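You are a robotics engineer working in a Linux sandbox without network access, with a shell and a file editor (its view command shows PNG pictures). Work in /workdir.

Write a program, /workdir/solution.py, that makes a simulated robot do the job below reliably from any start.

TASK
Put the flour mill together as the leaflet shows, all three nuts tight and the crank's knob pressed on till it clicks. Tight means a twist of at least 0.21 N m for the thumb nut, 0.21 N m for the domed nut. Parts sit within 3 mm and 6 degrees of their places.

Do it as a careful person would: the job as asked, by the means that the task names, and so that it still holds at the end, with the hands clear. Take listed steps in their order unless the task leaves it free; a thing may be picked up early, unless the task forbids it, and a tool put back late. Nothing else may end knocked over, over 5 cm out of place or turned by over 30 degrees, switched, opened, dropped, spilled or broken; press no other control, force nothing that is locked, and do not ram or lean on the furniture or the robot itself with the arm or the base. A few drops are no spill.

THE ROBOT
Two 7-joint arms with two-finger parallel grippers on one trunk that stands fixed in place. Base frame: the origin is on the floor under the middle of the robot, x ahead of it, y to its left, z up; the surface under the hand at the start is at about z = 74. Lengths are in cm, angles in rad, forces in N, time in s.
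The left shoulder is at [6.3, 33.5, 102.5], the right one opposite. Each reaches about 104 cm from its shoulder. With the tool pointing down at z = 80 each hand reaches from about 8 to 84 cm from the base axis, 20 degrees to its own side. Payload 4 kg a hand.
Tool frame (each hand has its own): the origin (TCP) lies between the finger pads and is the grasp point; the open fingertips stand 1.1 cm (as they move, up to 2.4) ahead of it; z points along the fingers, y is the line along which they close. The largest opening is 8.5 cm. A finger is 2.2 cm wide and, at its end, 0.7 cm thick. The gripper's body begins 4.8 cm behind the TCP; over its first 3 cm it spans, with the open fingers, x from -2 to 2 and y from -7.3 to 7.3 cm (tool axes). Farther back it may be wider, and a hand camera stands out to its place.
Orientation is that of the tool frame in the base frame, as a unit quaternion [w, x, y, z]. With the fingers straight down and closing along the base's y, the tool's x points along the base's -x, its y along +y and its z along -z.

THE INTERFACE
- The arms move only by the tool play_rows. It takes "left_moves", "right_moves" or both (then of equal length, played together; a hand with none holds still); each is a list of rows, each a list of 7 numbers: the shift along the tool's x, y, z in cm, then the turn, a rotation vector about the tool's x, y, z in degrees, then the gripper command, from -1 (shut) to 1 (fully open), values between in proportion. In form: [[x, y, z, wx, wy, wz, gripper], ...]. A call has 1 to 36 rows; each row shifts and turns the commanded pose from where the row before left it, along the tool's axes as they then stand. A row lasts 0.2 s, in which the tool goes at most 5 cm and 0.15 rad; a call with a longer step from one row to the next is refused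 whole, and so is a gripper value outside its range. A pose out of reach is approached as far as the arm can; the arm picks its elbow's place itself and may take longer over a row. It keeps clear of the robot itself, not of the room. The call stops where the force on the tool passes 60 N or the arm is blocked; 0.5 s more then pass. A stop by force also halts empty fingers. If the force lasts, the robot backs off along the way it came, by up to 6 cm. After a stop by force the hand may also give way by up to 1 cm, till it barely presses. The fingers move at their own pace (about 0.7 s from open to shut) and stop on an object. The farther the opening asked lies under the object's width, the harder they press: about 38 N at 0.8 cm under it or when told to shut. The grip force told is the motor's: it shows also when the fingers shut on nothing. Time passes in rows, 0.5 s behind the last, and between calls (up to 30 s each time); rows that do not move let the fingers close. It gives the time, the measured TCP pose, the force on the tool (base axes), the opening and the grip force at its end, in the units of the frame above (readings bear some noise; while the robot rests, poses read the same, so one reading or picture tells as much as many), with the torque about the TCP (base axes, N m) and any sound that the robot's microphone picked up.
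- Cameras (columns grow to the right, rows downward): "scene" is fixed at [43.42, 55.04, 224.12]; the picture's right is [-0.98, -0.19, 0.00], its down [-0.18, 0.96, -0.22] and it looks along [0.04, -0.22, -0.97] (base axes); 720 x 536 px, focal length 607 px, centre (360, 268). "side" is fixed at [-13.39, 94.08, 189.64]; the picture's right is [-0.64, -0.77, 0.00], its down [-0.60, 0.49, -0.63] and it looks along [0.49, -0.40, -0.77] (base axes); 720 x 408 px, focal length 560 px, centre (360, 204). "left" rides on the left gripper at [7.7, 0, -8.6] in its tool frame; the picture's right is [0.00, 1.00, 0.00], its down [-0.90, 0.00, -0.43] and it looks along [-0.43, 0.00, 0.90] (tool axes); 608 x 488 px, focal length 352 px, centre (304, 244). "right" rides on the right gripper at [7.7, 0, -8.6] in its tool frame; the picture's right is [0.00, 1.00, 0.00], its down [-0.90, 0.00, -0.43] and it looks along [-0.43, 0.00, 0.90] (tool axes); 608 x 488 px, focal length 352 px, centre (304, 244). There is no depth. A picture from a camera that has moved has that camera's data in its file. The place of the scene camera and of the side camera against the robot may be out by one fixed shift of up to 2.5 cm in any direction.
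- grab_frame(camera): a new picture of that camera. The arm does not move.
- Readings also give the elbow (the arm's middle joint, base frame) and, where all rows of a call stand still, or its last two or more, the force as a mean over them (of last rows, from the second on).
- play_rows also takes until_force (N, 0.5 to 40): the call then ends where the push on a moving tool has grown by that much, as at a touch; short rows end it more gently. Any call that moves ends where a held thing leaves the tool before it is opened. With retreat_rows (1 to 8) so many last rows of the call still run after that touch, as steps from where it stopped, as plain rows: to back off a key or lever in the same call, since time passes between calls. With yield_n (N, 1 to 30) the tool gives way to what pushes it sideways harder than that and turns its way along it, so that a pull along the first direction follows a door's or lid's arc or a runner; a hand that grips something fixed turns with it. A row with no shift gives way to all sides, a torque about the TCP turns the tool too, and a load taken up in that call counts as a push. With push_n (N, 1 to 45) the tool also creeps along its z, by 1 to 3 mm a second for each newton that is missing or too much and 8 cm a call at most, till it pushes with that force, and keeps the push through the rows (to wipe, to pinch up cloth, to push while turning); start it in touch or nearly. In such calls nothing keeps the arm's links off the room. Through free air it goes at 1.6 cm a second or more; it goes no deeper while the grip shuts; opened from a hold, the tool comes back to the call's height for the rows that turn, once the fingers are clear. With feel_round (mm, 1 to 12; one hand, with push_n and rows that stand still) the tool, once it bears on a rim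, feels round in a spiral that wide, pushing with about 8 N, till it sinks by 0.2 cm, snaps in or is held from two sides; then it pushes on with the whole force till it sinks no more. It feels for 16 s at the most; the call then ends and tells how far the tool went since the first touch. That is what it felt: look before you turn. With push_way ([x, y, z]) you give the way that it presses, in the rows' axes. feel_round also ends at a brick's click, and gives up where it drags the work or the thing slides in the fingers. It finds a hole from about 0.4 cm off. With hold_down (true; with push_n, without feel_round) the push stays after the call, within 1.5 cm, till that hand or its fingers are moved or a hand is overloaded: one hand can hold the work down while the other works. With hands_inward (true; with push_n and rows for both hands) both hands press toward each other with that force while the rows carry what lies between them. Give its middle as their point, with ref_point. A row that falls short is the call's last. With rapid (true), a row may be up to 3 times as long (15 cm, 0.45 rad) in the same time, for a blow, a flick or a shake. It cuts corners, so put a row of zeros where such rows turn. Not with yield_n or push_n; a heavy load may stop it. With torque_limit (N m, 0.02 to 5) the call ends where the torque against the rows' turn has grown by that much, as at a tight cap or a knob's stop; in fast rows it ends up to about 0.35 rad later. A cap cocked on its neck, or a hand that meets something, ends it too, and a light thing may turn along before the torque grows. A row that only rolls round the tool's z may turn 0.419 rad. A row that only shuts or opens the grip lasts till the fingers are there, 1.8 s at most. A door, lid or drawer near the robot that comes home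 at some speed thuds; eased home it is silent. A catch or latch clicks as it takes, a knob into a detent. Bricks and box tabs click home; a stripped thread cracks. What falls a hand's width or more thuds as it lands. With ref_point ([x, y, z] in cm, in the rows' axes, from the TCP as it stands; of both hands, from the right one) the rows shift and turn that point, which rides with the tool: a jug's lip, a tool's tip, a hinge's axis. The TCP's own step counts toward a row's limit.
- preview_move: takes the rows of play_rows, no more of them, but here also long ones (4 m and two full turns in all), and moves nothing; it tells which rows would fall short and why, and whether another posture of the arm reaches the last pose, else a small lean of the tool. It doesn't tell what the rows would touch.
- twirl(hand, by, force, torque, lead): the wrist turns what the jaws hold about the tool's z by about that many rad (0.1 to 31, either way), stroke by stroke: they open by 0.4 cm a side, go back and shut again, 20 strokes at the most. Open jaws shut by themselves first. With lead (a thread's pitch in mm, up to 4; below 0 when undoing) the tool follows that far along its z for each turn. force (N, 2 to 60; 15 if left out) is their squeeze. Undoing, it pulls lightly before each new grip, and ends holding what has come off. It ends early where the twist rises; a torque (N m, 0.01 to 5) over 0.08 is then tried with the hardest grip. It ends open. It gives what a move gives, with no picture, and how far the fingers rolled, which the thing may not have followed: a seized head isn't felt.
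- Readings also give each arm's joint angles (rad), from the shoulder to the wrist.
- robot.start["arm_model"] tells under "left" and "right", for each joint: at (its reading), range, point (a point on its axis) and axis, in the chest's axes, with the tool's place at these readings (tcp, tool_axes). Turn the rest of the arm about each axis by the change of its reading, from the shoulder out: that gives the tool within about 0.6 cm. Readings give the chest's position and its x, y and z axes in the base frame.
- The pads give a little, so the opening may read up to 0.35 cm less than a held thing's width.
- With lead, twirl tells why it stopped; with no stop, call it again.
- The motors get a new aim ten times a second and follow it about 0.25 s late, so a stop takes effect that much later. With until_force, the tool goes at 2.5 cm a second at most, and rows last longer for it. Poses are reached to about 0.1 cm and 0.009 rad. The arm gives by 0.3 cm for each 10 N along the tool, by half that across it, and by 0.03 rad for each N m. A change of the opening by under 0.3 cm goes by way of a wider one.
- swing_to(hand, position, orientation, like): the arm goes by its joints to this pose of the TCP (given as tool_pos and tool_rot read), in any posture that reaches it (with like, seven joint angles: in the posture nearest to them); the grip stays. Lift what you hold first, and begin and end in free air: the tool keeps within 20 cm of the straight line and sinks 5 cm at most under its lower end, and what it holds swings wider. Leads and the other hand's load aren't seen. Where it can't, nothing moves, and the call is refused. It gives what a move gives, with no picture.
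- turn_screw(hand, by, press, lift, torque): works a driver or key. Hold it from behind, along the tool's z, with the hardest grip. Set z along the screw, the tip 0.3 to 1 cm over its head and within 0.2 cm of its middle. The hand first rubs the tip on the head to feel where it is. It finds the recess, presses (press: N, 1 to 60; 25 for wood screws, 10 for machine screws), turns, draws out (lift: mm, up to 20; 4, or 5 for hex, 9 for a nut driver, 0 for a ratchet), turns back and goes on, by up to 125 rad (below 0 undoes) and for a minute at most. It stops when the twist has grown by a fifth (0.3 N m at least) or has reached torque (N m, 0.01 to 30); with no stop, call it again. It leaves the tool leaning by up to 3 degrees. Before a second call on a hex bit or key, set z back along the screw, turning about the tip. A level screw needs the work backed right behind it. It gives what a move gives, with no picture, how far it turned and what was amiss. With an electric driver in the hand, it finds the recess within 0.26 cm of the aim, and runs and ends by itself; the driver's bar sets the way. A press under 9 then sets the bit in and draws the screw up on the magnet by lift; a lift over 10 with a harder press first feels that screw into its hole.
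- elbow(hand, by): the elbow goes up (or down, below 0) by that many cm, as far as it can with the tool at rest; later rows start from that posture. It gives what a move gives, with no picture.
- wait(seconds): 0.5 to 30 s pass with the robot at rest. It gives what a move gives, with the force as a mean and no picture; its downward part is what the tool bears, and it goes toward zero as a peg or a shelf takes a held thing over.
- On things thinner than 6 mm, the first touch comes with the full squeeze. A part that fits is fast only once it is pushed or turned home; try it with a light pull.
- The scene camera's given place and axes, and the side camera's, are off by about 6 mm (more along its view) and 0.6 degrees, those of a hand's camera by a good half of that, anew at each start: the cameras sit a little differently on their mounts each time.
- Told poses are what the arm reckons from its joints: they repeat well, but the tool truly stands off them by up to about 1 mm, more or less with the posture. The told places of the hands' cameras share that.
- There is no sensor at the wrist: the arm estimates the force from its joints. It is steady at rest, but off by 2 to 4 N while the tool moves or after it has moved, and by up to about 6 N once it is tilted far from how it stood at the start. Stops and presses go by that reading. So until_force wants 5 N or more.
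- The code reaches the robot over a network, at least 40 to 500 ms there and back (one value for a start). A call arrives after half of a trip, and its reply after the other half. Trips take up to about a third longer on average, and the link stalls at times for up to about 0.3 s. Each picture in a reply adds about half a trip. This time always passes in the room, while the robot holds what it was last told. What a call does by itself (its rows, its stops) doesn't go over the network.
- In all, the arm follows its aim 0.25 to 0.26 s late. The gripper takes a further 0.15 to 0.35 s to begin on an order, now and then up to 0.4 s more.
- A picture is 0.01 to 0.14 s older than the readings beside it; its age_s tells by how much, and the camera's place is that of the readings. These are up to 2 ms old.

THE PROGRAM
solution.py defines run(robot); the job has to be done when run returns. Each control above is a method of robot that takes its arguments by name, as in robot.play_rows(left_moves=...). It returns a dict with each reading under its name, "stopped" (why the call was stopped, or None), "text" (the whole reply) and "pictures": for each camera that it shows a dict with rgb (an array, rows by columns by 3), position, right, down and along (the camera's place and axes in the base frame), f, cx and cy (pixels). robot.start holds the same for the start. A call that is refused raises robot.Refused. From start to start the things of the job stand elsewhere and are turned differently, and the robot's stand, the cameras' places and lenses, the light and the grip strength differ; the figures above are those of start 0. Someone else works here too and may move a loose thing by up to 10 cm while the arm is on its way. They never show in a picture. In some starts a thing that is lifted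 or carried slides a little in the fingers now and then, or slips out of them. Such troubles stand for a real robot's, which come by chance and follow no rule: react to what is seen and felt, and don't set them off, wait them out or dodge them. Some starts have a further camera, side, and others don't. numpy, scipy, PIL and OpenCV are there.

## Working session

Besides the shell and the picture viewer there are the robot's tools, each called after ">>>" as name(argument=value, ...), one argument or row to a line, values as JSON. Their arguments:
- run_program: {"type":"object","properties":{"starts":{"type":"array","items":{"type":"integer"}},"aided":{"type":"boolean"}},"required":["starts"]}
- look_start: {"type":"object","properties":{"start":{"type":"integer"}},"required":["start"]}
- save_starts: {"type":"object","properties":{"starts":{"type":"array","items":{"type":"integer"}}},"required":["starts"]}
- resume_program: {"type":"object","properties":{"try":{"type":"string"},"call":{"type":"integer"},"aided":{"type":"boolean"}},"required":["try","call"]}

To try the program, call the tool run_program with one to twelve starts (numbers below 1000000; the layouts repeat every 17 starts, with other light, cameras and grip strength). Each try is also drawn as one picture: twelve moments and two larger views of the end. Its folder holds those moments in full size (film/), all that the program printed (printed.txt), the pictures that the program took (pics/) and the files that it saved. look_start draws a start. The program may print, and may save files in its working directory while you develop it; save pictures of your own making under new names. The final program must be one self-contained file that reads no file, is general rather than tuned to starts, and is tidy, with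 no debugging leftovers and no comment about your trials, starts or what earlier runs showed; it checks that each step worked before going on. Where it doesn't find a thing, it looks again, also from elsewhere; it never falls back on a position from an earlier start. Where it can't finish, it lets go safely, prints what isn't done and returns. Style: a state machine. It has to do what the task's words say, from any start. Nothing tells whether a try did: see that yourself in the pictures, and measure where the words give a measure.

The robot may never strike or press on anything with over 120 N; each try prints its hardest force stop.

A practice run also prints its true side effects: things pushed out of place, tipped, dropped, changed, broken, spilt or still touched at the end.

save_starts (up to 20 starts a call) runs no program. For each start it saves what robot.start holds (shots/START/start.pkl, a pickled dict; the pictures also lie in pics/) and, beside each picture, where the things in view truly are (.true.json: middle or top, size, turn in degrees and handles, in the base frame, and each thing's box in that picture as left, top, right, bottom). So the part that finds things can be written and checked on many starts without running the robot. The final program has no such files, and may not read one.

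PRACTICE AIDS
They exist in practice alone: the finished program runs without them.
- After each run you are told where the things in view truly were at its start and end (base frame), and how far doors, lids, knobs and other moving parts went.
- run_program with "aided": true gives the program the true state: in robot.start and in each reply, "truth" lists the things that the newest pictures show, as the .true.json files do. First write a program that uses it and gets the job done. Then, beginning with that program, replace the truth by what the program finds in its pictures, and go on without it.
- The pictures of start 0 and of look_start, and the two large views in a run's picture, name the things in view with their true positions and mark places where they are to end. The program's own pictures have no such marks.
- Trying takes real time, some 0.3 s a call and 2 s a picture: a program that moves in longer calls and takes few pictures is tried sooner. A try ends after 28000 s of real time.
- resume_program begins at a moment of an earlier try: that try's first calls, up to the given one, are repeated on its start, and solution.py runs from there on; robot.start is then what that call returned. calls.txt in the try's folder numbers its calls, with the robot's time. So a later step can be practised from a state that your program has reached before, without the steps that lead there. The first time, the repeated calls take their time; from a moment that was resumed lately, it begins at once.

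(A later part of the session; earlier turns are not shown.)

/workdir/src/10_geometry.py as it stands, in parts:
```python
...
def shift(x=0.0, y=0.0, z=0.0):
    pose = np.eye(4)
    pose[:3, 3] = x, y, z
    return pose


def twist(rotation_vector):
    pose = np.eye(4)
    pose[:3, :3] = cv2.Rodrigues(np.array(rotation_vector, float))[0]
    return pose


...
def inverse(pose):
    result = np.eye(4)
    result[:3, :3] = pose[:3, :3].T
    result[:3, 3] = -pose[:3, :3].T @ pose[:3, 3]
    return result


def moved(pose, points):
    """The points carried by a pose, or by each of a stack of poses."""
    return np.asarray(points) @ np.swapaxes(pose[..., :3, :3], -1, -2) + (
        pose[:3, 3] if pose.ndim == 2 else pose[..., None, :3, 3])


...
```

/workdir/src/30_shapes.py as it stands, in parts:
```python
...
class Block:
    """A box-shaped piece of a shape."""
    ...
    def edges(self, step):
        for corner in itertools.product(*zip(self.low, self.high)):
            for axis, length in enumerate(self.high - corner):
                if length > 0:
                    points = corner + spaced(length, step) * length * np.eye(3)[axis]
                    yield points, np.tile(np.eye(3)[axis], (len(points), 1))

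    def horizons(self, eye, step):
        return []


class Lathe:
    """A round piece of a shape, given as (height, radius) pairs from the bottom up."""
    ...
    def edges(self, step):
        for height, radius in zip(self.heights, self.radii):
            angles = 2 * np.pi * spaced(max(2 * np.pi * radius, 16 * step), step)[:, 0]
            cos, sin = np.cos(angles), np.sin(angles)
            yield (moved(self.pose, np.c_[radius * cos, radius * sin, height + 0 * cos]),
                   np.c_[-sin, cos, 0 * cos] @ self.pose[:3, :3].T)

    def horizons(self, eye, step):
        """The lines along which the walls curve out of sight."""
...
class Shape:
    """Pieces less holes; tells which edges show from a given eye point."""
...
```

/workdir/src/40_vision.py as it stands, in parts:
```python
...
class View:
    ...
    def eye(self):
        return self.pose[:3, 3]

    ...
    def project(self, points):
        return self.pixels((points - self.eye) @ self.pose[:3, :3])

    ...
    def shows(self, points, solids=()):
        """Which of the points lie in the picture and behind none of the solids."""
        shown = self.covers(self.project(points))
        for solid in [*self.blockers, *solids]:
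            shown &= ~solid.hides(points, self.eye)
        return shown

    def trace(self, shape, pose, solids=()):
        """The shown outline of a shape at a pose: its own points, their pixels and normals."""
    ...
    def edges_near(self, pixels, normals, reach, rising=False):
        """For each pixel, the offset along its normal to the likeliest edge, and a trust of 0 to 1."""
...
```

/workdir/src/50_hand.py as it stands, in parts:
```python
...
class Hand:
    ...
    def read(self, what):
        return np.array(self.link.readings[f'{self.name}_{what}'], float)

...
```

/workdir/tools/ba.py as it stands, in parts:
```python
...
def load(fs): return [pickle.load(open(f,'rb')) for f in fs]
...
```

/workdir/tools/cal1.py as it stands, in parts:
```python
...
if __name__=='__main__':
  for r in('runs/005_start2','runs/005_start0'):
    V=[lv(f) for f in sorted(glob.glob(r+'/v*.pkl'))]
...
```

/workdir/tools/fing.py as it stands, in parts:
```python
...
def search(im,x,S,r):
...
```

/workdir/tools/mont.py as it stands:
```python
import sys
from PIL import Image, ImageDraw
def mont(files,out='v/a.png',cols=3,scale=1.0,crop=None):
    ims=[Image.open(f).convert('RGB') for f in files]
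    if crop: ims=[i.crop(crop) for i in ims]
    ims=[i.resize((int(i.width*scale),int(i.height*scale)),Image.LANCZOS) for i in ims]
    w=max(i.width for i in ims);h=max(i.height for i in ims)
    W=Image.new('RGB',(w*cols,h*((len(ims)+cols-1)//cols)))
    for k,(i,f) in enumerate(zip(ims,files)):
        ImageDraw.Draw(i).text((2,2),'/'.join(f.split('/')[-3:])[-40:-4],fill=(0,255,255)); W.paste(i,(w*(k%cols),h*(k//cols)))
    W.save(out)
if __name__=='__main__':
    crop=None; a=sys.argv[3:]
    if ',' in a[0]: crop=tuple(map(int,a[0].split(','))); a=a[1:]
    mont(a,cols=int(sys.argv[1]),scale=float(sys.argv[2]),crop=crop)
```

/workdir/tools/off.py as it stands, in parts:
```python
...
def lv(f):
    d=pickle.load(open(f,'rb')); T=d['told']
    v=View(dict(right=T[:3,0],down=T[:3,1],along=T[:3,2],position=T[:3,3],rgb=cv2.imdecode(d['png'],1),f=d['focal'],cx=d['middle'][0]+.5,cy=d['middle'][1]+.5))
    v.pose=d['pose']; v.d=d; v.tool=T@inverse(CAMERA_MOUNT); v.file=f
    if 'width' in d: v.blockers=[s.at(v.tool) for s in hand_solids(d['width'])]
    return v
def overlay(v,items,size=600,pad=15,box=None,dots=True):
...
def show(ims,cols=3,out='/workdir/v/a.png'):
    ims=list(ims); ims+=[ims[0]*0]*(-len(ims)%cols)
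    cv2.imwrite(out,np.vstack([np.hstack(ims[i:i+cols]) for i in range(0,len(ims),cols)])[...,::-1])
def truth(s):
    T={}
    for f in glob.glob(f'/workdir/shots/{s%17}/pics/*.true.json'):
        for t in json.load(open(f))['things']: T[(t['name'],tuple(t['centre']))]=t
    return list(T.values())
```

View /workdir/v/a.png

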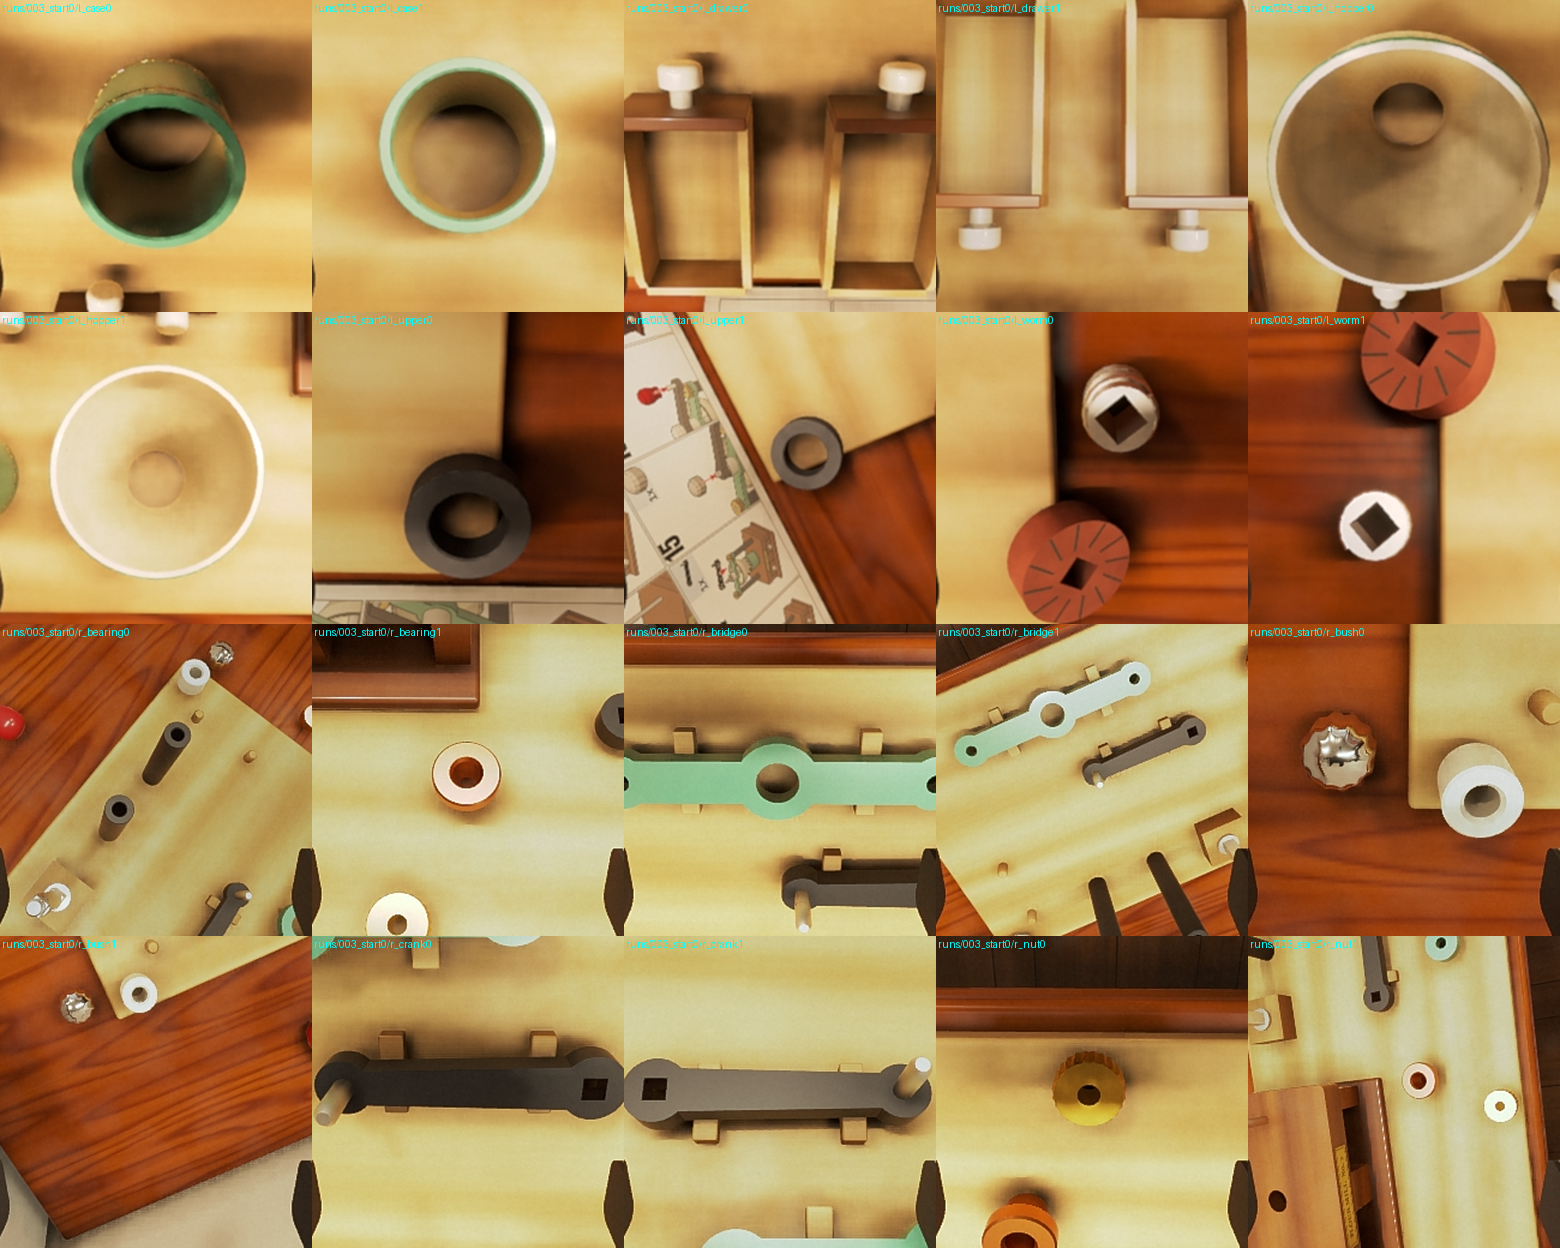

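```bash
cd /workdir && python3 tools/mont.py 3 1.0 runs/002_start0/leaf_{0,1,2}_{72,60,48}.png
```

```text
(no output)
```

View /workdir/v/a.png

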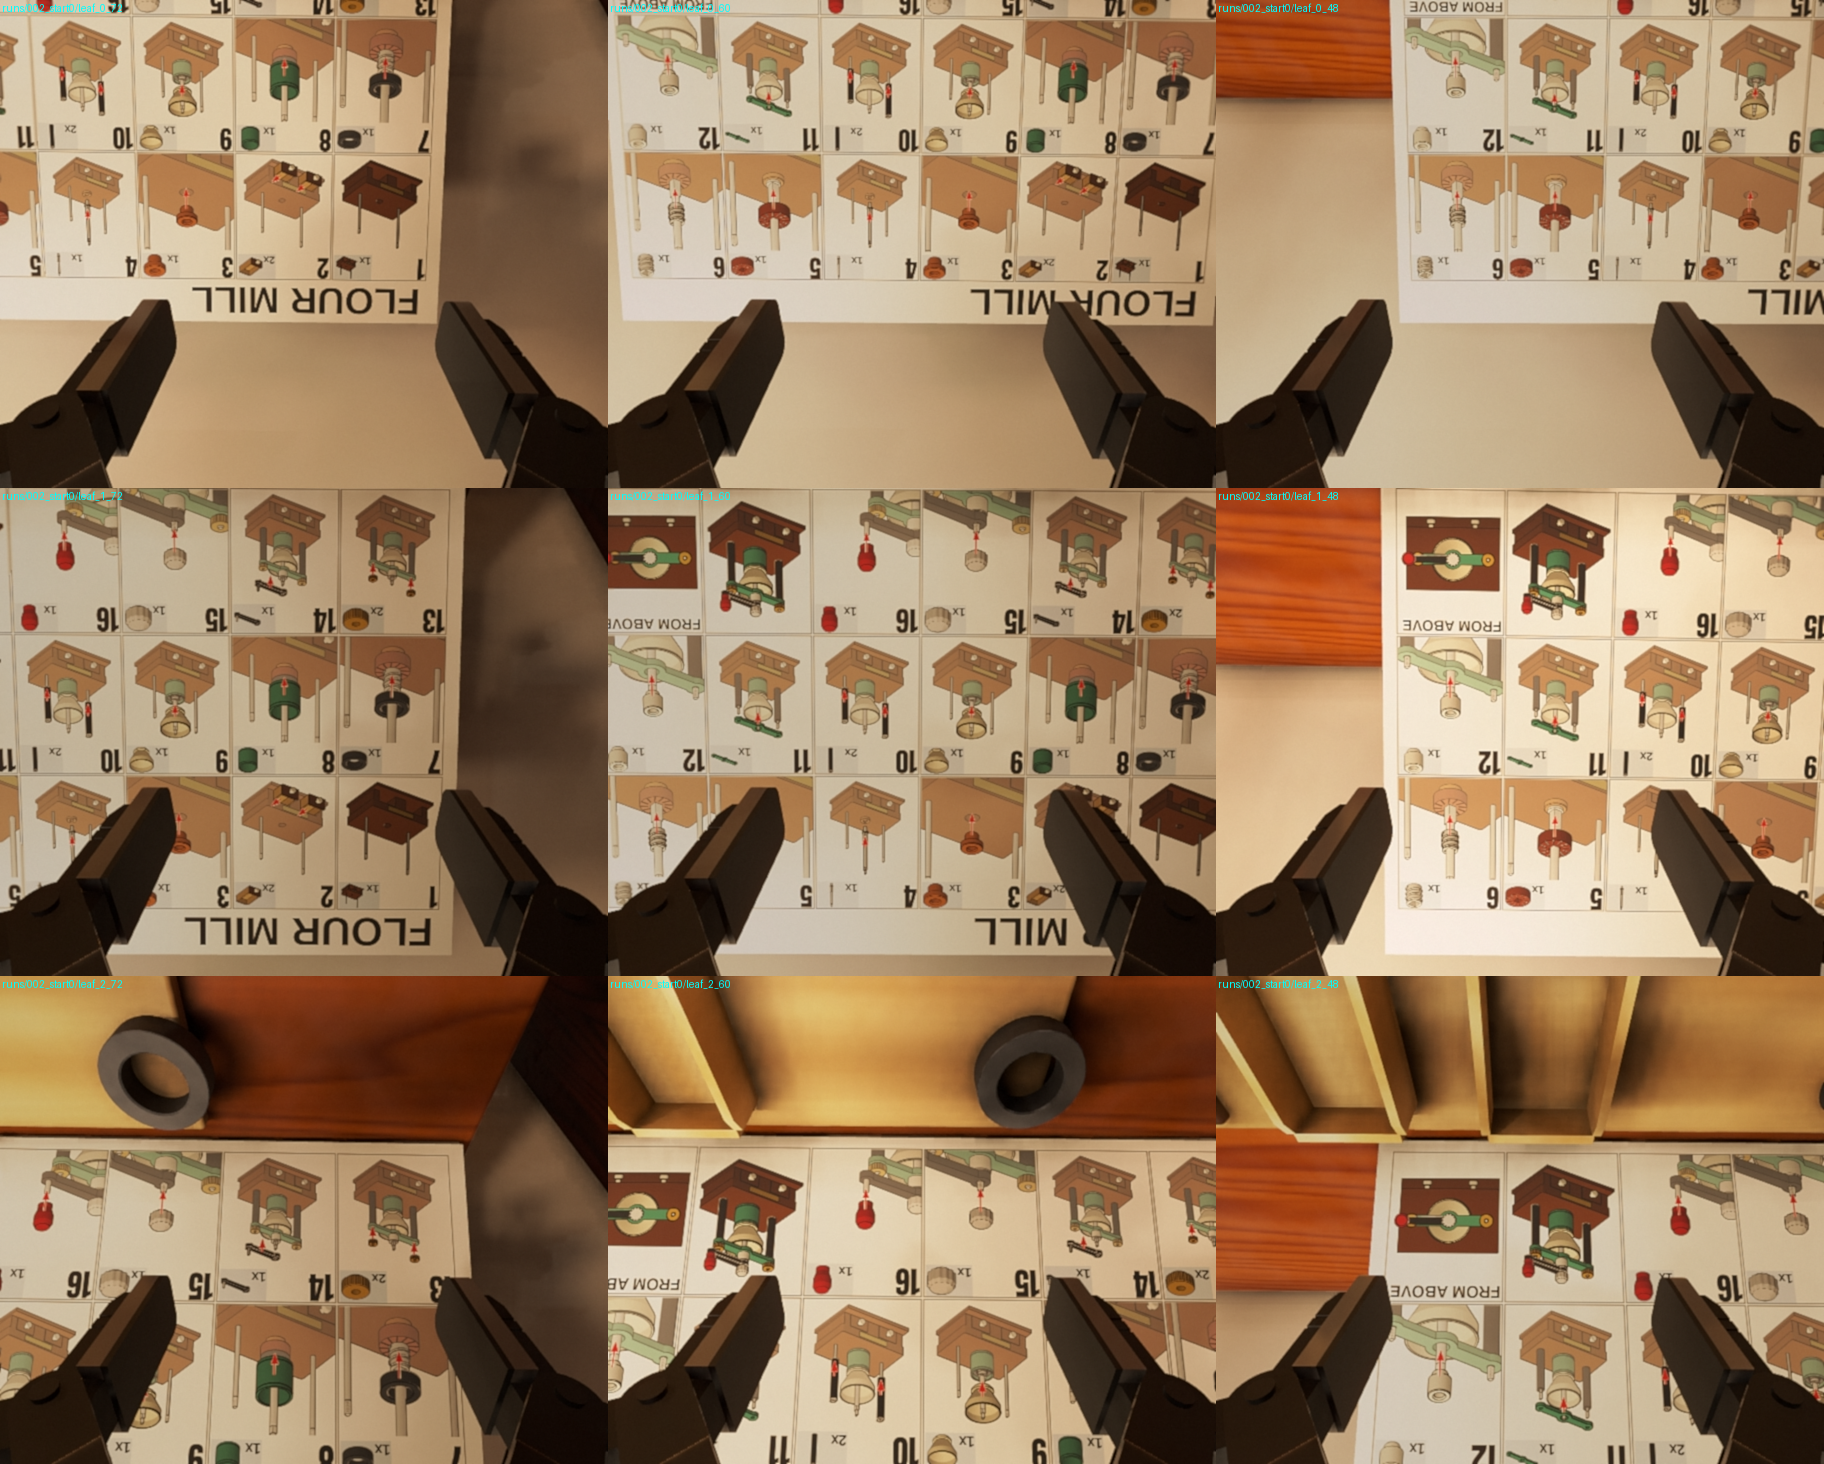

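```bash
cd /workdir && python3 tools/mont.py 2 1.5 runs/003_start0/l_base{0,1,2,3}.png
```

```text
(no output)
```

View /workdir/v/a.png

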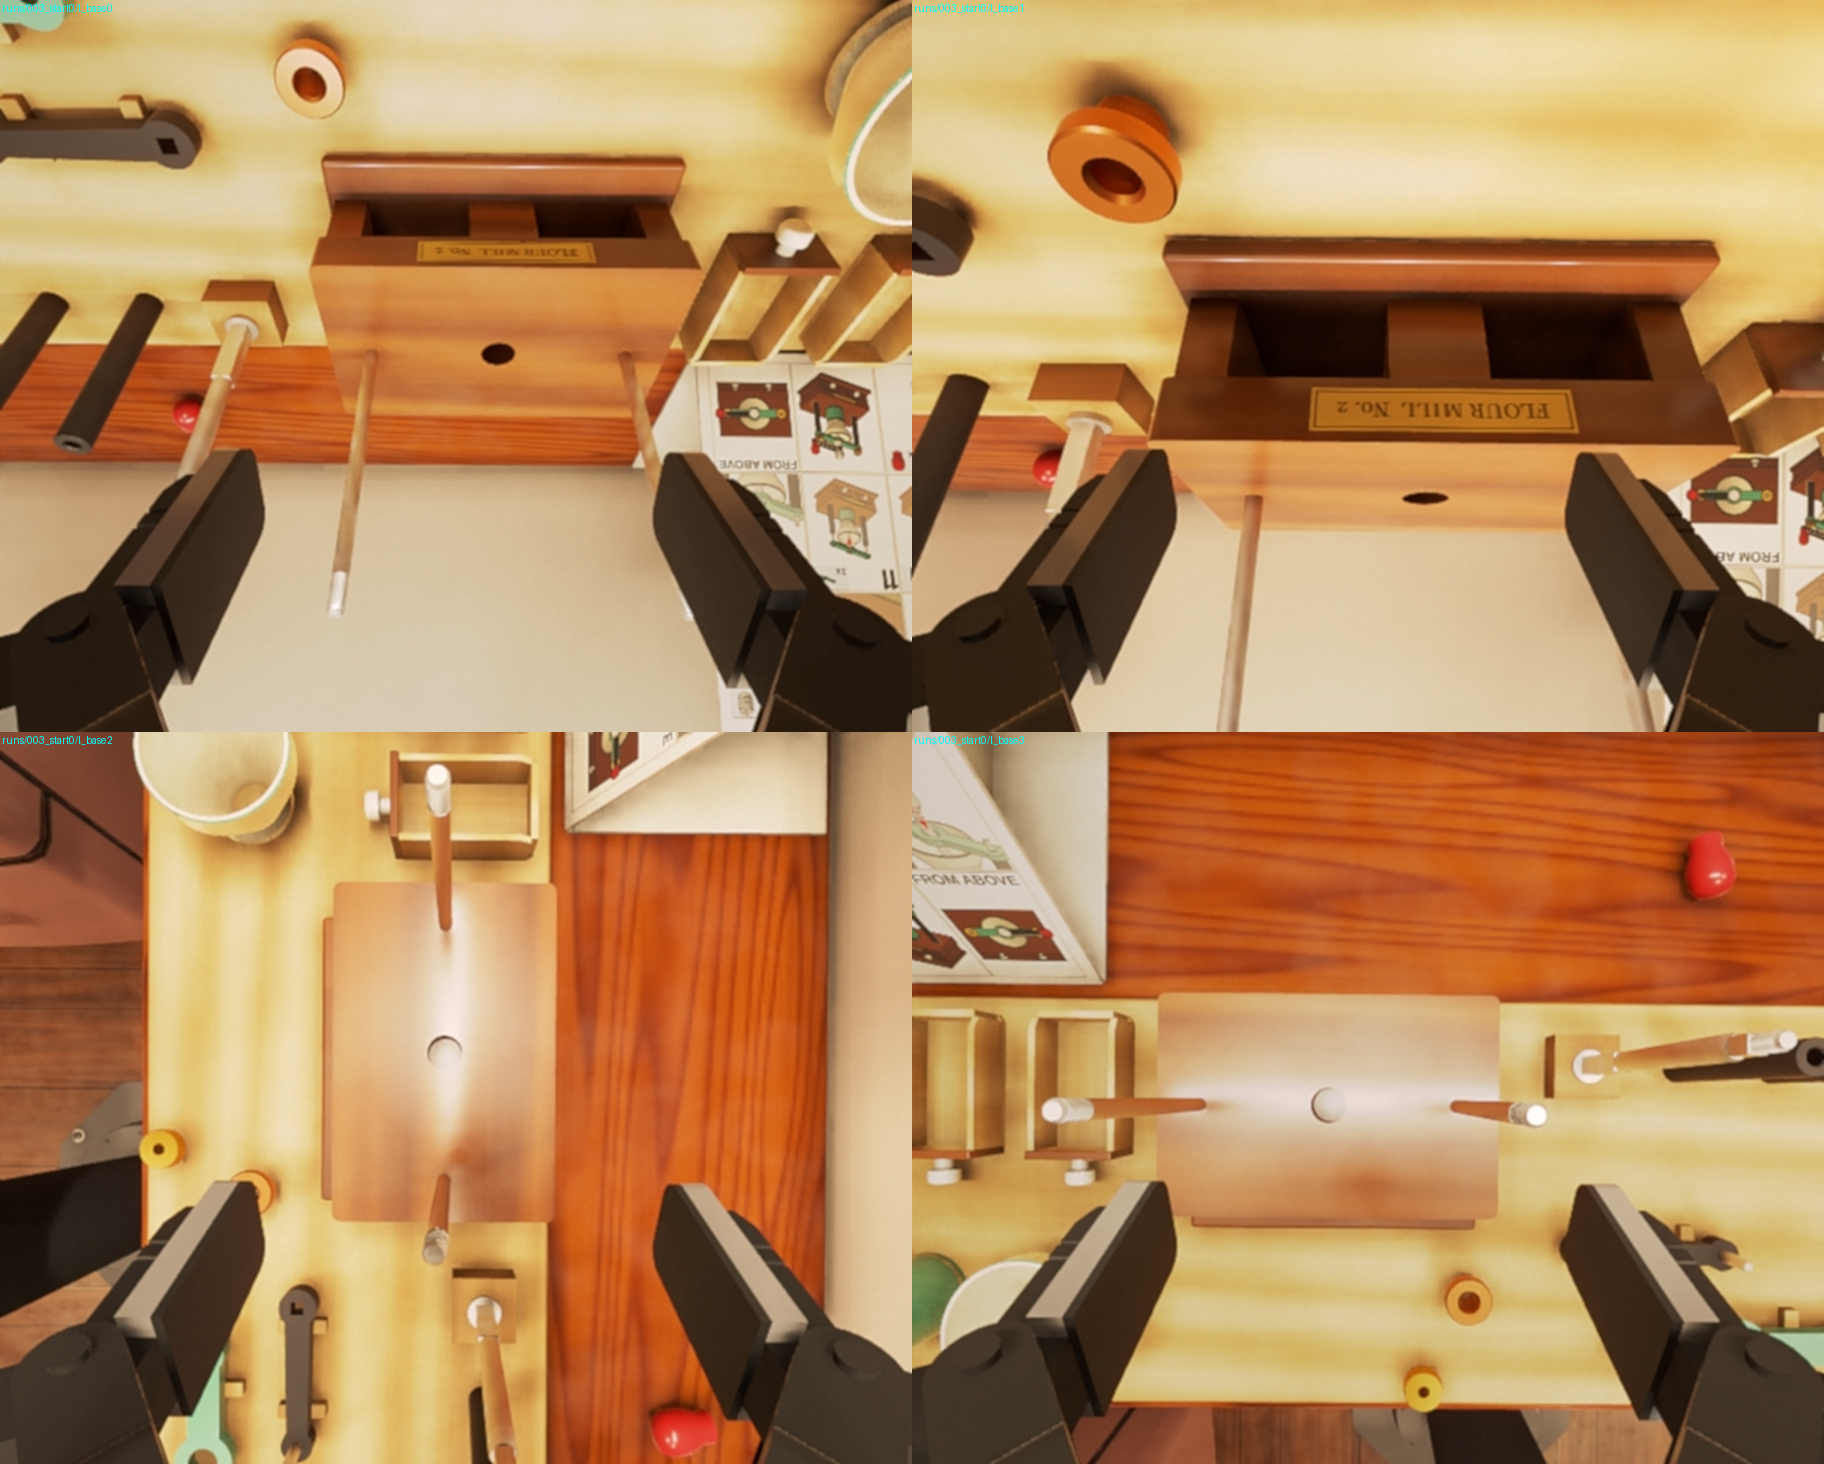

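```bash
cd /workdir && cat > tools/joint.py <<'E'
from off import *
from scipy.spatial import cKDTree
class Param:
    """parametrised shape: make(dict)->(pieces,holes)"""
    def __init__(s,make,vals,step,sig=0.1,name=''):
        s.make,s.vals,s.step,s.name=make,dict(vals),step,name; s.init=dict(vals); s.sig=sig; s.build()
    def build(s):
        s.base=s.make(s.vals); s.shape=Shape(*s.base,step=s.step)
        s.pert=[s.make({**s.vals,k:v+1e-5}) for k,v in s.vals.items()]
        f=lambda m:np.vstack([p for x in [*m[0],*m[1]] for p,t in x.edges(s.step)])
        s.P=f(s.base); s.D=s.diff(s.P,[f(m) for m in s.pert])
    def diff(s,P,Q):
        return np.array([(q-P)/1e-5 if q.shape==P.shape else P*0 for q in Q]).reshape(len(Q),len(P),3)
    def deriv(s,points,eye):
        f=lambda m:np.vstack([np.zeros((0,3))]+[p for x in m[0] for p,t in x.horizons(eye,s.step)])
        H=f(s.base); P=np.vstack([s.P,H]); D=np.concatenate([s.D,s.diff(H,[f(m) for m in s.pert])],1)
        return D[:,cKDTree(P).query(points)[1]]
def se(x): return shift(*x[:3])@twist(np.radians(x[3:]))
class Joint:
    def __init__(s): s.x={}; s.sig={}; s.obs=[]; s.params={}
    def var(s,k,sig):
        if k not in s.x: s.x[k]=np.zeros(6); s.sig[k]=np.array(sig,float)
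        return k
    def add(s,v,par,pose,kobj,kcam,kview,solids=()):
        s.obs.append((v,par,pose,kobj,kcam,kview,solids)); s.params[id(par)]=par
    def objpose(s,o,x=None):
        v,par,pose,ko,kc,kv,_=o; piv=shift(*moved(pose,par.c if hasattr(par,'c') else [0,0,0]))
        return piv@se((x or s.x)[ko])@inverse(piv)@pose
    def pose(s,o,x=None):
        v,par,pose,ko,kc,kv,_=o; x=x or s.x
        return v.pose@inverse(v.pose@se(x[kv])@se(x[kc]))@s.objpose(o,x)
    def step(s,reach,free=True):
        idx={};n=0
        for k in s.x: idx[k]=np.arange(n,n+6); n+=6
        for k,p in s.params.items(): idx[k]=np.arange(n,n+len(p.vals)); n+=len(p.vals)
        x0=np.concatenate([*s.x.values()]+[[p.vals[k]-p.init[k] for k in p.vals] for p in s.params.values()])
        sg=np.concatenate([*s.sig.values()]+[[p.sig if free else 1e-4]*len(p.vals) for p in s.params.values()])
        if not free: x0[6*len(s.x):]=0
        rows=[]; s.sup=[]
        for o in s.obs:
            v,par=o[:2]; T=s.pose(o); pts,pix,nor=v.trace(par.shape,T,o[6])
            if not len(pts): s.sup.append((pts,np.zeros(0),np.zeros(0))); continue
            off,tr=v.edges_near(pix,nor,reach,o[6] is None); J=[]
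            for k in o[3:6]:
                for e in np.eye(6)*1e-4: J.append(((v.project(moved(s.pose(o,{**{q:s.x[q] for q in o[3:6]},k:s.x[k]+e}),pts))-pix)*nor).sum(1)/1e-4)
            for d in par.deriv(pts,moved(inverse(T),v.eye)): J.append(((v.project(moved(T,pts+1e-4*d))-pix)*nor).sum(1)/1e-4)
            rows.append((np.concatenate([idx[k] for k in (*o[3:6],id(par))]),np.array(J),-off,tr)); s.sup.append((pts,np.sqrt(tr)*np.exp(-.5*(off/1.2)**2),off))
        d=np.zeros(n)
        for tol in np.array([.7,.45,.3])*reach:
            A=np.diag(1/sg**2); b=x0/sg**2
            for i,J,r,tr in rows:
                W=J*.5*tr/(1+((r+d[i]@J)/tol)**2)**2; A[np.ix_(i,i)]+=W@J.T; b[i]+=W@r
            d=-np.linalg.solve(A,b)
        for k in s.x: s.x[k]=s.x[k]+d[idx[k]]
        for k,p in s.params.items():
            for q,e in zip(list(p.vals),d[idx[k]]): p.vals[q]+=e
            p.build()
        s.A,s.idx=A,idx
        return np.concatenate([b[1] for b in s.sup]).mean()
    def report(s):
        sd=np.sqrt(np.diag(np.linalg.inv(s.A)))
        for k,p in s.params.items(): print(p.name,' '.join(f'{q}={v:.3f}'+(f'({e:.2f})' if e>.015 else '') for (q,v),e in zip(p.vals.items(),sd[s.idx[k]])))
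        return sd
E
cat > tools/cal2.py <<'E'
from joint import *
def mk(d):
    g=type('o',(),d)
    return ([Block(-g.dx,g.dx,-g.dy,g.dy,g.d0,g.d1),Block(-g.bx,g.bx2,-g.by,g.by,g.p1,g.d0),Block(-g.px,g.px2,-g.py,g.py,g.B,g.p1),Block(g.x0,g.x1,g.y0,g.y1,g.T,g.B),
      Block(g.sx0,g.sx1,g.sy0,g.sy1,g.B,g.sz),Block(-g.dx-.06,-g.dx,-g.ly,g.ly,g.l0,g.l1)]+[Lathe((g.d1,g.rr),(g.rz,g.rr),(g.rz,g.rt),(g.rtop,g.rt),pose=shift(y=y)) for y in(g.ry,-g.ry)],
      [Lathe((80,g.hr),(g.d1,g.hr))]+[Block(-g.bx,4,s*g.s0,s*g.s1,g.p1,g.d0) for s in(1,-1)])
par=Param(mk,dict(dx=6.6,dy=10,d0=79.9,d1=82.2,bx=6.2,bx2=6.2,by=9.6,p1=76.2,px=8.8,px2=6.6,py=10,B=75.2,T=74,x0=-21.85,x1=7.15,y0=-44,y1=44,sx0=.4,sx1=4.8,sy0=-19.4,sy1=-15,sz=77.1,ly=4.7,l0=80.2,l1=81.9,rr=.4,rz=94.8,rt=.35,rtop=96.7,ry=7.55,hr=1,s0=1.85,s1=7.65),.7,.2)
par.c=[0,0,80]
J=Joint()
for r in sorted(glob.glob('runs/00[56]_*')):
    for f in sorted(glob.glob(r+'/v*.pkl')):
        if 'sur' in f and not re.search('sur[015]',f): continue
        v=lv(f); h=v.d['tag'][0]
        J.add(v,par,v.d['mill'],J.var(r,[.1,.1,.02,.02,.02,.05]),J.var(r+h,[.3,.3,.5,.4,.4,.4]),J.var(f,[.03,.03,.03,.04,.04,.04]))
print(len(J.obs))
for reach,free in((12,0),(8,0),(6,1),(4,1),(3,1),(3,1),(2,1),(2,1)): print(reach,round(J.step(reach,free),3),end='; ')
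sd=J.report()
for k in J.x:
    if not k.endswith('pkl'): print(k[5:],J.x[k],sd[J.idx[k]] if 'start1r' in k or 'start1l' in k else '')
print('view',np.std([x for k,x in J.x.items() if k.endswith('pkl')],0))
pickle.dump((J.x,par.vals),open('v/cal2.pkl','wb'))
o=[o for o in J.obs if 'start2/' in o[0].file and 'cal' in o[0].file]
show([overlay(q[0],[(par.shape,J.pose(q),())],600,box=(*q[0].project(moved(J.pose(q),[0,0,81])),190)) for q in o[:6]],3)
E
time python3 tools/cal2.py
```

```text
178
12 0.305; 8 0.559; 6 0.597; 4 0.767; 3 0.774; 3 0.776; 2 0.792; 2 0.755;  dx=6.538 dy=9.988 d0=79.738(0.02) d1=82.229 bx=6.466 bx2=6.534 by=9.749 p1=76.236(0.02) px=8.723 px2=6.319 py=9.911 B=75.345(0.02) T=74.000(0.20) x0=-21.879(0.16) x1=7.306(0.05) y0=-43.877(0.12) y1=43.995(0.20) sx0=0.508 sx1=4.917 sy0=-19.381 sy1=-14.973 sz=77.381(0.02) ly=4.498(0.02) l0=79.946(0.03) l1=82.222 rr=0.387 rz=95.057 rt=0.314 rtop=96.788 ry=7.485 hr=1.001 s0=1.804 s1=7.579
005_start0 [-0.039  0.022 -0.003  0.006  0.004 -0.022] 
005_start0r [ 0.143  0.132 -0.488  0.053 -0.034 -0.324] 
005_start0l [-0.12   0.226  0.854  0.152  0.115 -0.476] 
005_start2 [-0.095 -0.074  0.01  -0.     0.015 -0.002] 
005_start2r [-0.552 -0.121 -0.701  0.171 -0.1   -0.387] 
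005_start2l [-0.031 -0.244  0.022  0.141 -0.124  0.238] 
006_start1 [-0.001 -0.023  0.     0.004 -0.01  -0.007] 
006_start1r [-0.153  0.062  0.054 -0.188 -0.234  0.086] [0.033 0.037 0.03  0.064 0.051 0.045]
006_start1l [-0.002 -0.294  0.074 -0.135 -0.123  0.107] [0.024 0.025 0.028 0.043 0.042 0.044]
006_start10 [-0.199 -0.008 -0.007 -0.001  0.007 -0.027] 
006_start10r [-0.174  0.056 -0.323  0.168  0.035  0.233] 
006_start10l [-0.235  0.294 -0.196  0.063  0.063  0.126] 
006_start11 [-0.068  0.019  0.001  0.012 -0.001  0.03 ] 
006_start11r [-0.008  0.003  0.663 -0.018  0.188 -0.118] 
006_start11l [ 0.059  0.266 -0.479  0.098 -0.034 -0.013] 
006_start13 [-0.12   0.04  -0.004  0.006 -0.003 -0.004] 
006_start13r [-0.216 -0.057 -0.578 -0.084  0.137  0.134] 
006_start13l [ 0.217  0.295 -0.105 -0.039 -0.292  0.101] 
006_start14 [-0.079  0.021 -0.003  0.01   0.008  0.011] 
006_start14r [ 0.302 -0.084 -0.101  0.271 -0.186 -0.523] 
006_start14l [ 0.166 -0.272  0.262  0.23   0.194  0.431] 
006_start15 [-0.181  0.019 -0.01  -0.01   0.005 -0.009] 
006_start15r [ 0.121  0.321 -0.017 -0.294 -0.191  0.205] 
006_start15l [-0.08  -0.15  -0.107  0.272  0.348  0.016] 
006_start3 [-0.152  0.055 -0.007 -0.005  0.002 -0.037] 
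006_start3r [ 0.128  0.304 -0.277 -0.129 -0.071 -0.128] 
006_start3l [ 0.28  -0.01   1.085  0.126 -0.029  0.082] 
006_start4 [-0.2    0.045 -0.004  0.012  0.012  0.007] 
006_start4r [-0.154 -0.213 -0.344 -0.132  0.108 -0.07 ] 
006_start4l [-0.032  0.3   -0.24   0.293 -0.006  0.442] 
006_start5 [-0.132 -0.015 -0.009  0.008  0.011 -0.004] 
006_start5r [ 0.105 -0.308 -0.192  0.331  0.105  0.081] 
006_start5l [-0.033  0.032 -0.07   0.057 -0.012 -0.182] 
006_start7 [-0.067 -0.052  0.003  0.001  0.003 -0.016] 
006_start7r [-0.235  0.097  0.182 -0.157  0.229  0.206] 
006_start7l [-0.145 -0.076  0.26  -0.101 -0.083 -0.008] 
006_start8 [-0.157 -0.025  0.005 -0.003  0.006 -0.015] 
006_start8r [-0.251  0.055  0.202  0.318 -0.068 -0.3  ] 
006_start8l [ 0.301  0.126  0.49   0.004 -0.123 -0.321] 
006_start9 [-0.1   -0.073 -0.003  0.003  0.002 -0.026] 
006_start9r [-0.151  0.029  0.281  0.023  0.225 -0.011] 
006_start9l [-0.006  0.194  1.02  -0.071  0.427  0.267] 
view [0.021 0.018 0.01  0.018 0.021 0.006]
real	1m41.511s
user	1m40.326s
sys	0m3.220s
```

View /workdir/v/a.png

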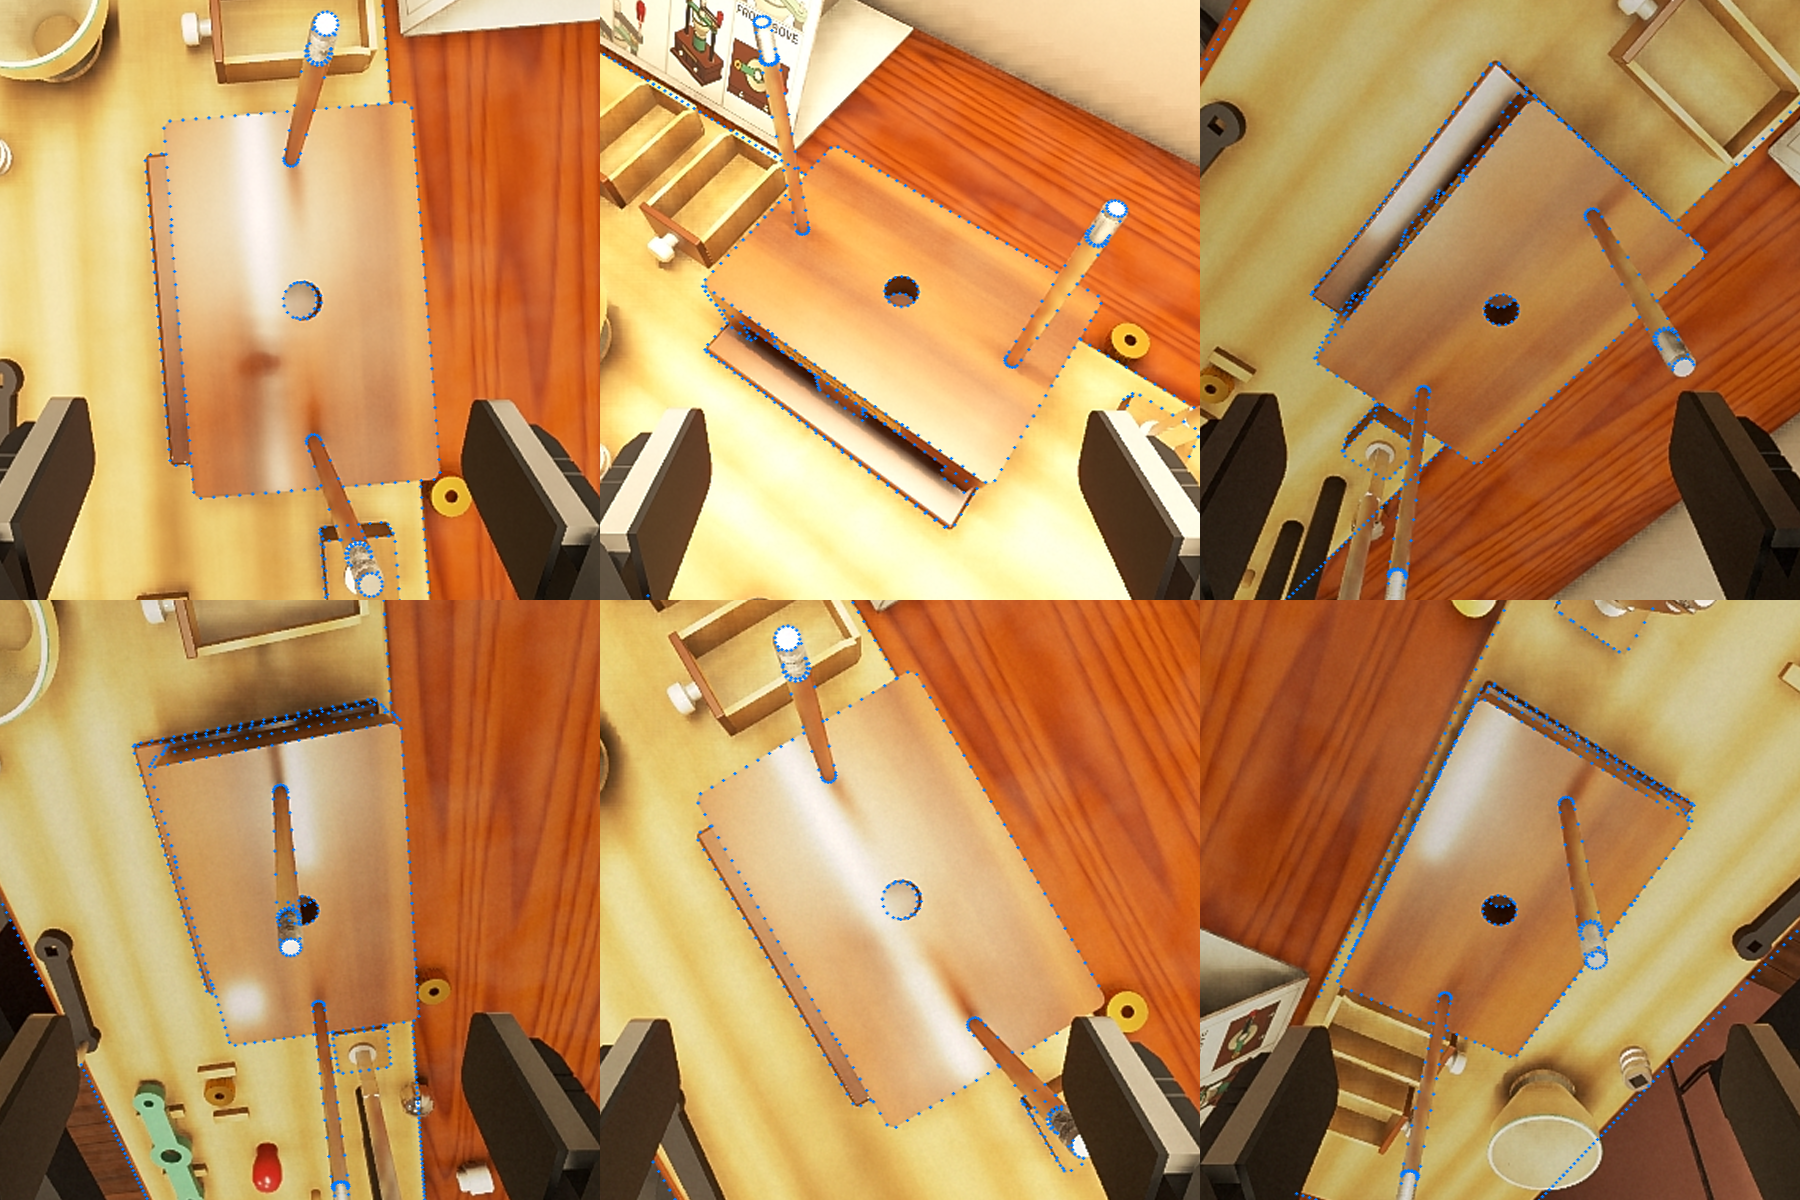

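```bash
cd /workdir && cat > tools/cal3.py <<'E'
src=open('tools/cal2.py').read().split('print(len(J.obs))')[0]; exec(src)
J.x,par.vals=pickle.load(open('v/cal2.pkl','rb')); par.vals['l1']=82.0; par.build()
J.step(4,0)
P,S,O=(np.concatenate(a) for a in zip(*J.sup)); g=par.vals
for name,c in dict(front=dict(x=g['x0'],z=g['B']),back=dict(x=g['x1'],z=g['B']),left=dict(y=g['y1'],z=g['B']),right=dict(y=g['y0'],z=g['B']),bot=dict(z=g['T']),deck=dict(z=g['d1']),d0=dict(z=g['d0']),p1=dict(z=g['p1']),sz=dict(z=g['sz']),rtop=dict(z=g['rtop']),rz=dict(z=g['rz']),hb=dict(z=80)).items():
    m=np.all([np.abs(P[:,'xyz'.index(k)]-v)<.003 for k,v in c.items()],0)
    print(name,m.sum(),S[m].mean().round(2),np.median(np.abs(O[m])).round(2))
o=[o for o in J.obs if 'start2/' in o[0].file and 'sur' in o[0].file]
ims=[]
for q in o:
  for X in([-21.9,-10,75.2],[7.2,-30,75.2],[7.2,-44,75.2],[-21.9,14,75.2],[-5,44,75.2]):
    if q[0].shows(moved(J.pose(q),[X]))[0]: ims.append(overlay(q[0],[(par.shape,J.pose(q),())],300,box=(*q[0].project(moved(J.pose(q),X)),25)))
show(ims[:10],5)
E
time python3 tools/cal3.py
```

```text
front 7149 0.33 1.93
back 8664 0.68 0.72
left 899 0.28 1.86
right 1672 0.54 1.1
bot 2737 0.48 1.45
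deck 17334 0.84 0.28
d0 3658 0.68 0.48
p1 9525 0.76 0.5
sz 3002 0.7 0.23
rtop 2538 0.74 0.26
rz 3655 0.56 0.79
hb 896 0.68 0.36
real	0m23.213s
user	0m20.910s
sys	0m2.693s
```

View /workdir/v/a.png

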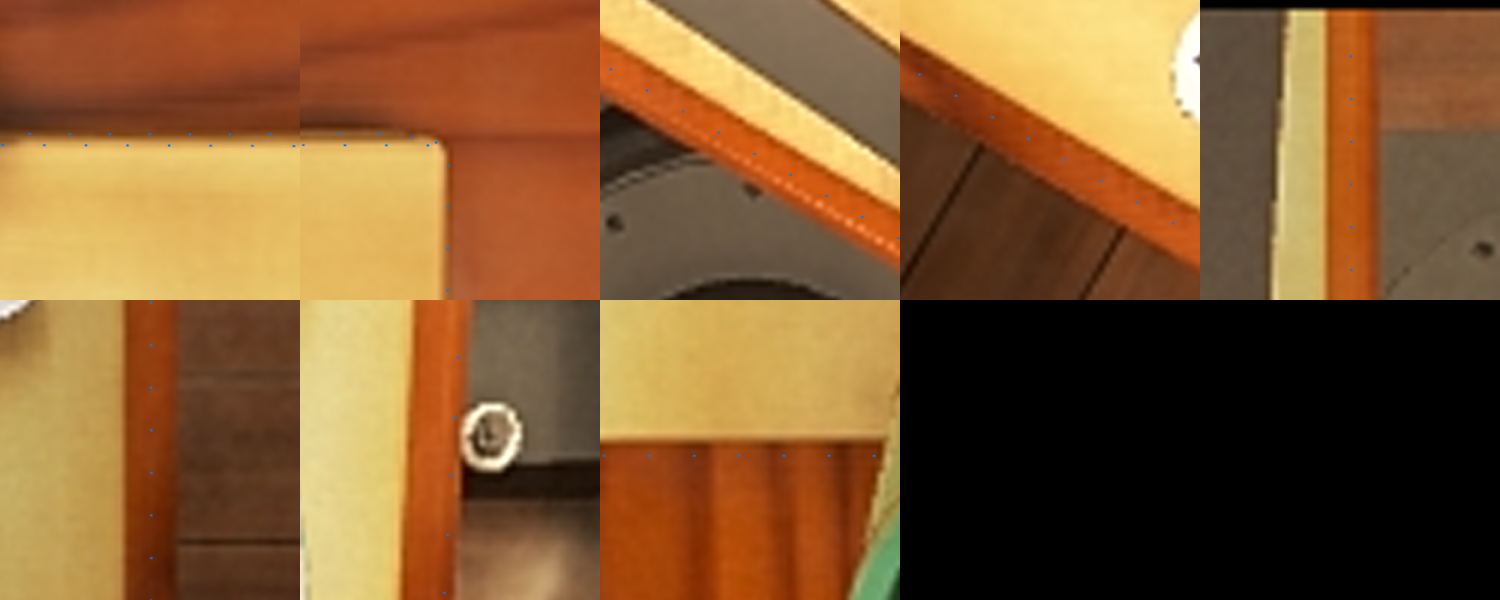

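```bash
cd /workdir && cat > tools/cal3.py <<'E'
src=open('tools/cal2.py').read().split('print(len(J.obs))')[0]; exec(src)
J.x,par.vals=pickle.load(open('v/cal2.pkl','rb')); par.vals.update(l1=81.9,l0=80.1,x0=-21.5,y0=-43.75,y1=43.75,B=75.2,bx=6.25,bx2=6.25,by=9.7,d0=79.8); par.init=dict(par.vals); par.build()
for r in(4,3,2,2): print(J.step(r,1))
J.report()
pickle.dump((J.x,par.vals),open('v/cal2.pkl','wb'))
print([(k,J.x[k]) for k in('runs/005_start0','runs/005_start0l','runs/005_start0r')])
E
time python3 tools/cal3.py; python3 -c "
import sys; sys.path.insert(0,'tools')
from off import *
for s in (0,13):
  for t in truth(s):
    if t['name'] in('lower millstone','crank','flour drawer'): print({k:v for k,v in t.items() if k!='box'})
d=pickle.load(open('runs/003_start0/l_case0.pkl','rb')); print(type(d),d.keys() if isinstance(d,dict) else len(d))
"
```

```text
0.7252478145281116
0.7862663022813601
0.7587112529726521
0.7337427411101263
 dx=6.530 dy=9.982 d0=79.667(0.02) d1=82.228 bx=6.442 bx2=6.490 by=9.735 p1=76.100 px=8.736 px2=6.267 py=9.925 B=75.177 T=74.764(0.05) x0=-21.479 x1=7.357 y0=-43.849 y1=43.896(0.02) sx0=0.524 sx1=4.896 sy0=-19.374 sy1=-14.981 sz=77.365(0.02) ly=4.502(0.02) l0=79.925(0.03) l1=82.223 rr=0.387 rz=95.045 rt=0.314 rtop=96.775 ry=7.482 hr=1.000 s0=1.812(0.02) s1=7.578(0.02)
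[('runs/005_start0', array([-0.035,  0.023, -0.004, -0.002,  0.002, -0.017])), ('runs/005_start0l', array([-0.111,  0.224,  0.881,  0.148,  0.101, -0.483])), ('runs/005_start0r', array([ 0.141,  0.147, -0.467,  0.087, -0.02 , -0.348]))]
{'name': 'flour drawer', 'centre': [58.6, 39.7, 76.9], 'size': [5.6, 11.7, 3.5], 'yaw': -90.0, 'tilt': 0, 'foot_top_z': [75.2, 78.7]}
{'name': 'flour drawer', 'centre': [58.6, 48.9, 76.9], 'size': [5.6, 11.7, 3.5], 'yaw': -90.0, 'tilt': 0, 'foot_top_z': [75.2, 78.7]}
{'name': 'lower millstone', 'centre': [51.3, 67.0, 75.9], 'size': [4.6, 4.6, 1.8], 'yaw': 48.0, 'tilt': 29, 'foot_top_z': [73.6, 78.3]}
{'name': 'crank', 'centre': [48.2, 0.6, 77.8], 'size': [11.7, 2.4, 3.6], 'yaw': -90.0, 'tilt': 0, 'foot_top_z': [76.0, 79.6]}
{'name': 'flour drawer', 'centre': [53.6, 44.7, 76.9], 'size': [5.6, 11.7, 3.5], 'yaw': -90.0, 'tilt': 0, 'foot_top_z': [75.2, 78.7]}
{'name': 'flour drawer', 'centre': [53.6, 53.9, 76.9], 'size': [5.6, 11.7, 3.5], 'yaw': -90.0, 'tilt': 0, 'foot_top_z': [75.2, 78.7]}
{'name': 'lower millstone', 'centre': [38.1, 69.4, 76.1], 'size': [4.6, 4.6, 1.8], 'yaw': -75.0, 'tilt': 0, 'foot_top_z': [75.2, 77.0]}
{'name': 'crank', 'centre': [64.0, 8.3, 75.1], 'size': [11.7, 2.4, 3.6], 'yaw': 89.0, 'tilt': 90, 'foot_top_z': [73.8, 76.4]}
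<class 'dict'> dict_keys(['position', 'right', 'down', 'along', 'f', 'cx', 'cy', 'age_s', 'rgb', 'truth', 'read'])
real	0m54.856s
user	0m53.324s
sys	0m2.771s
```

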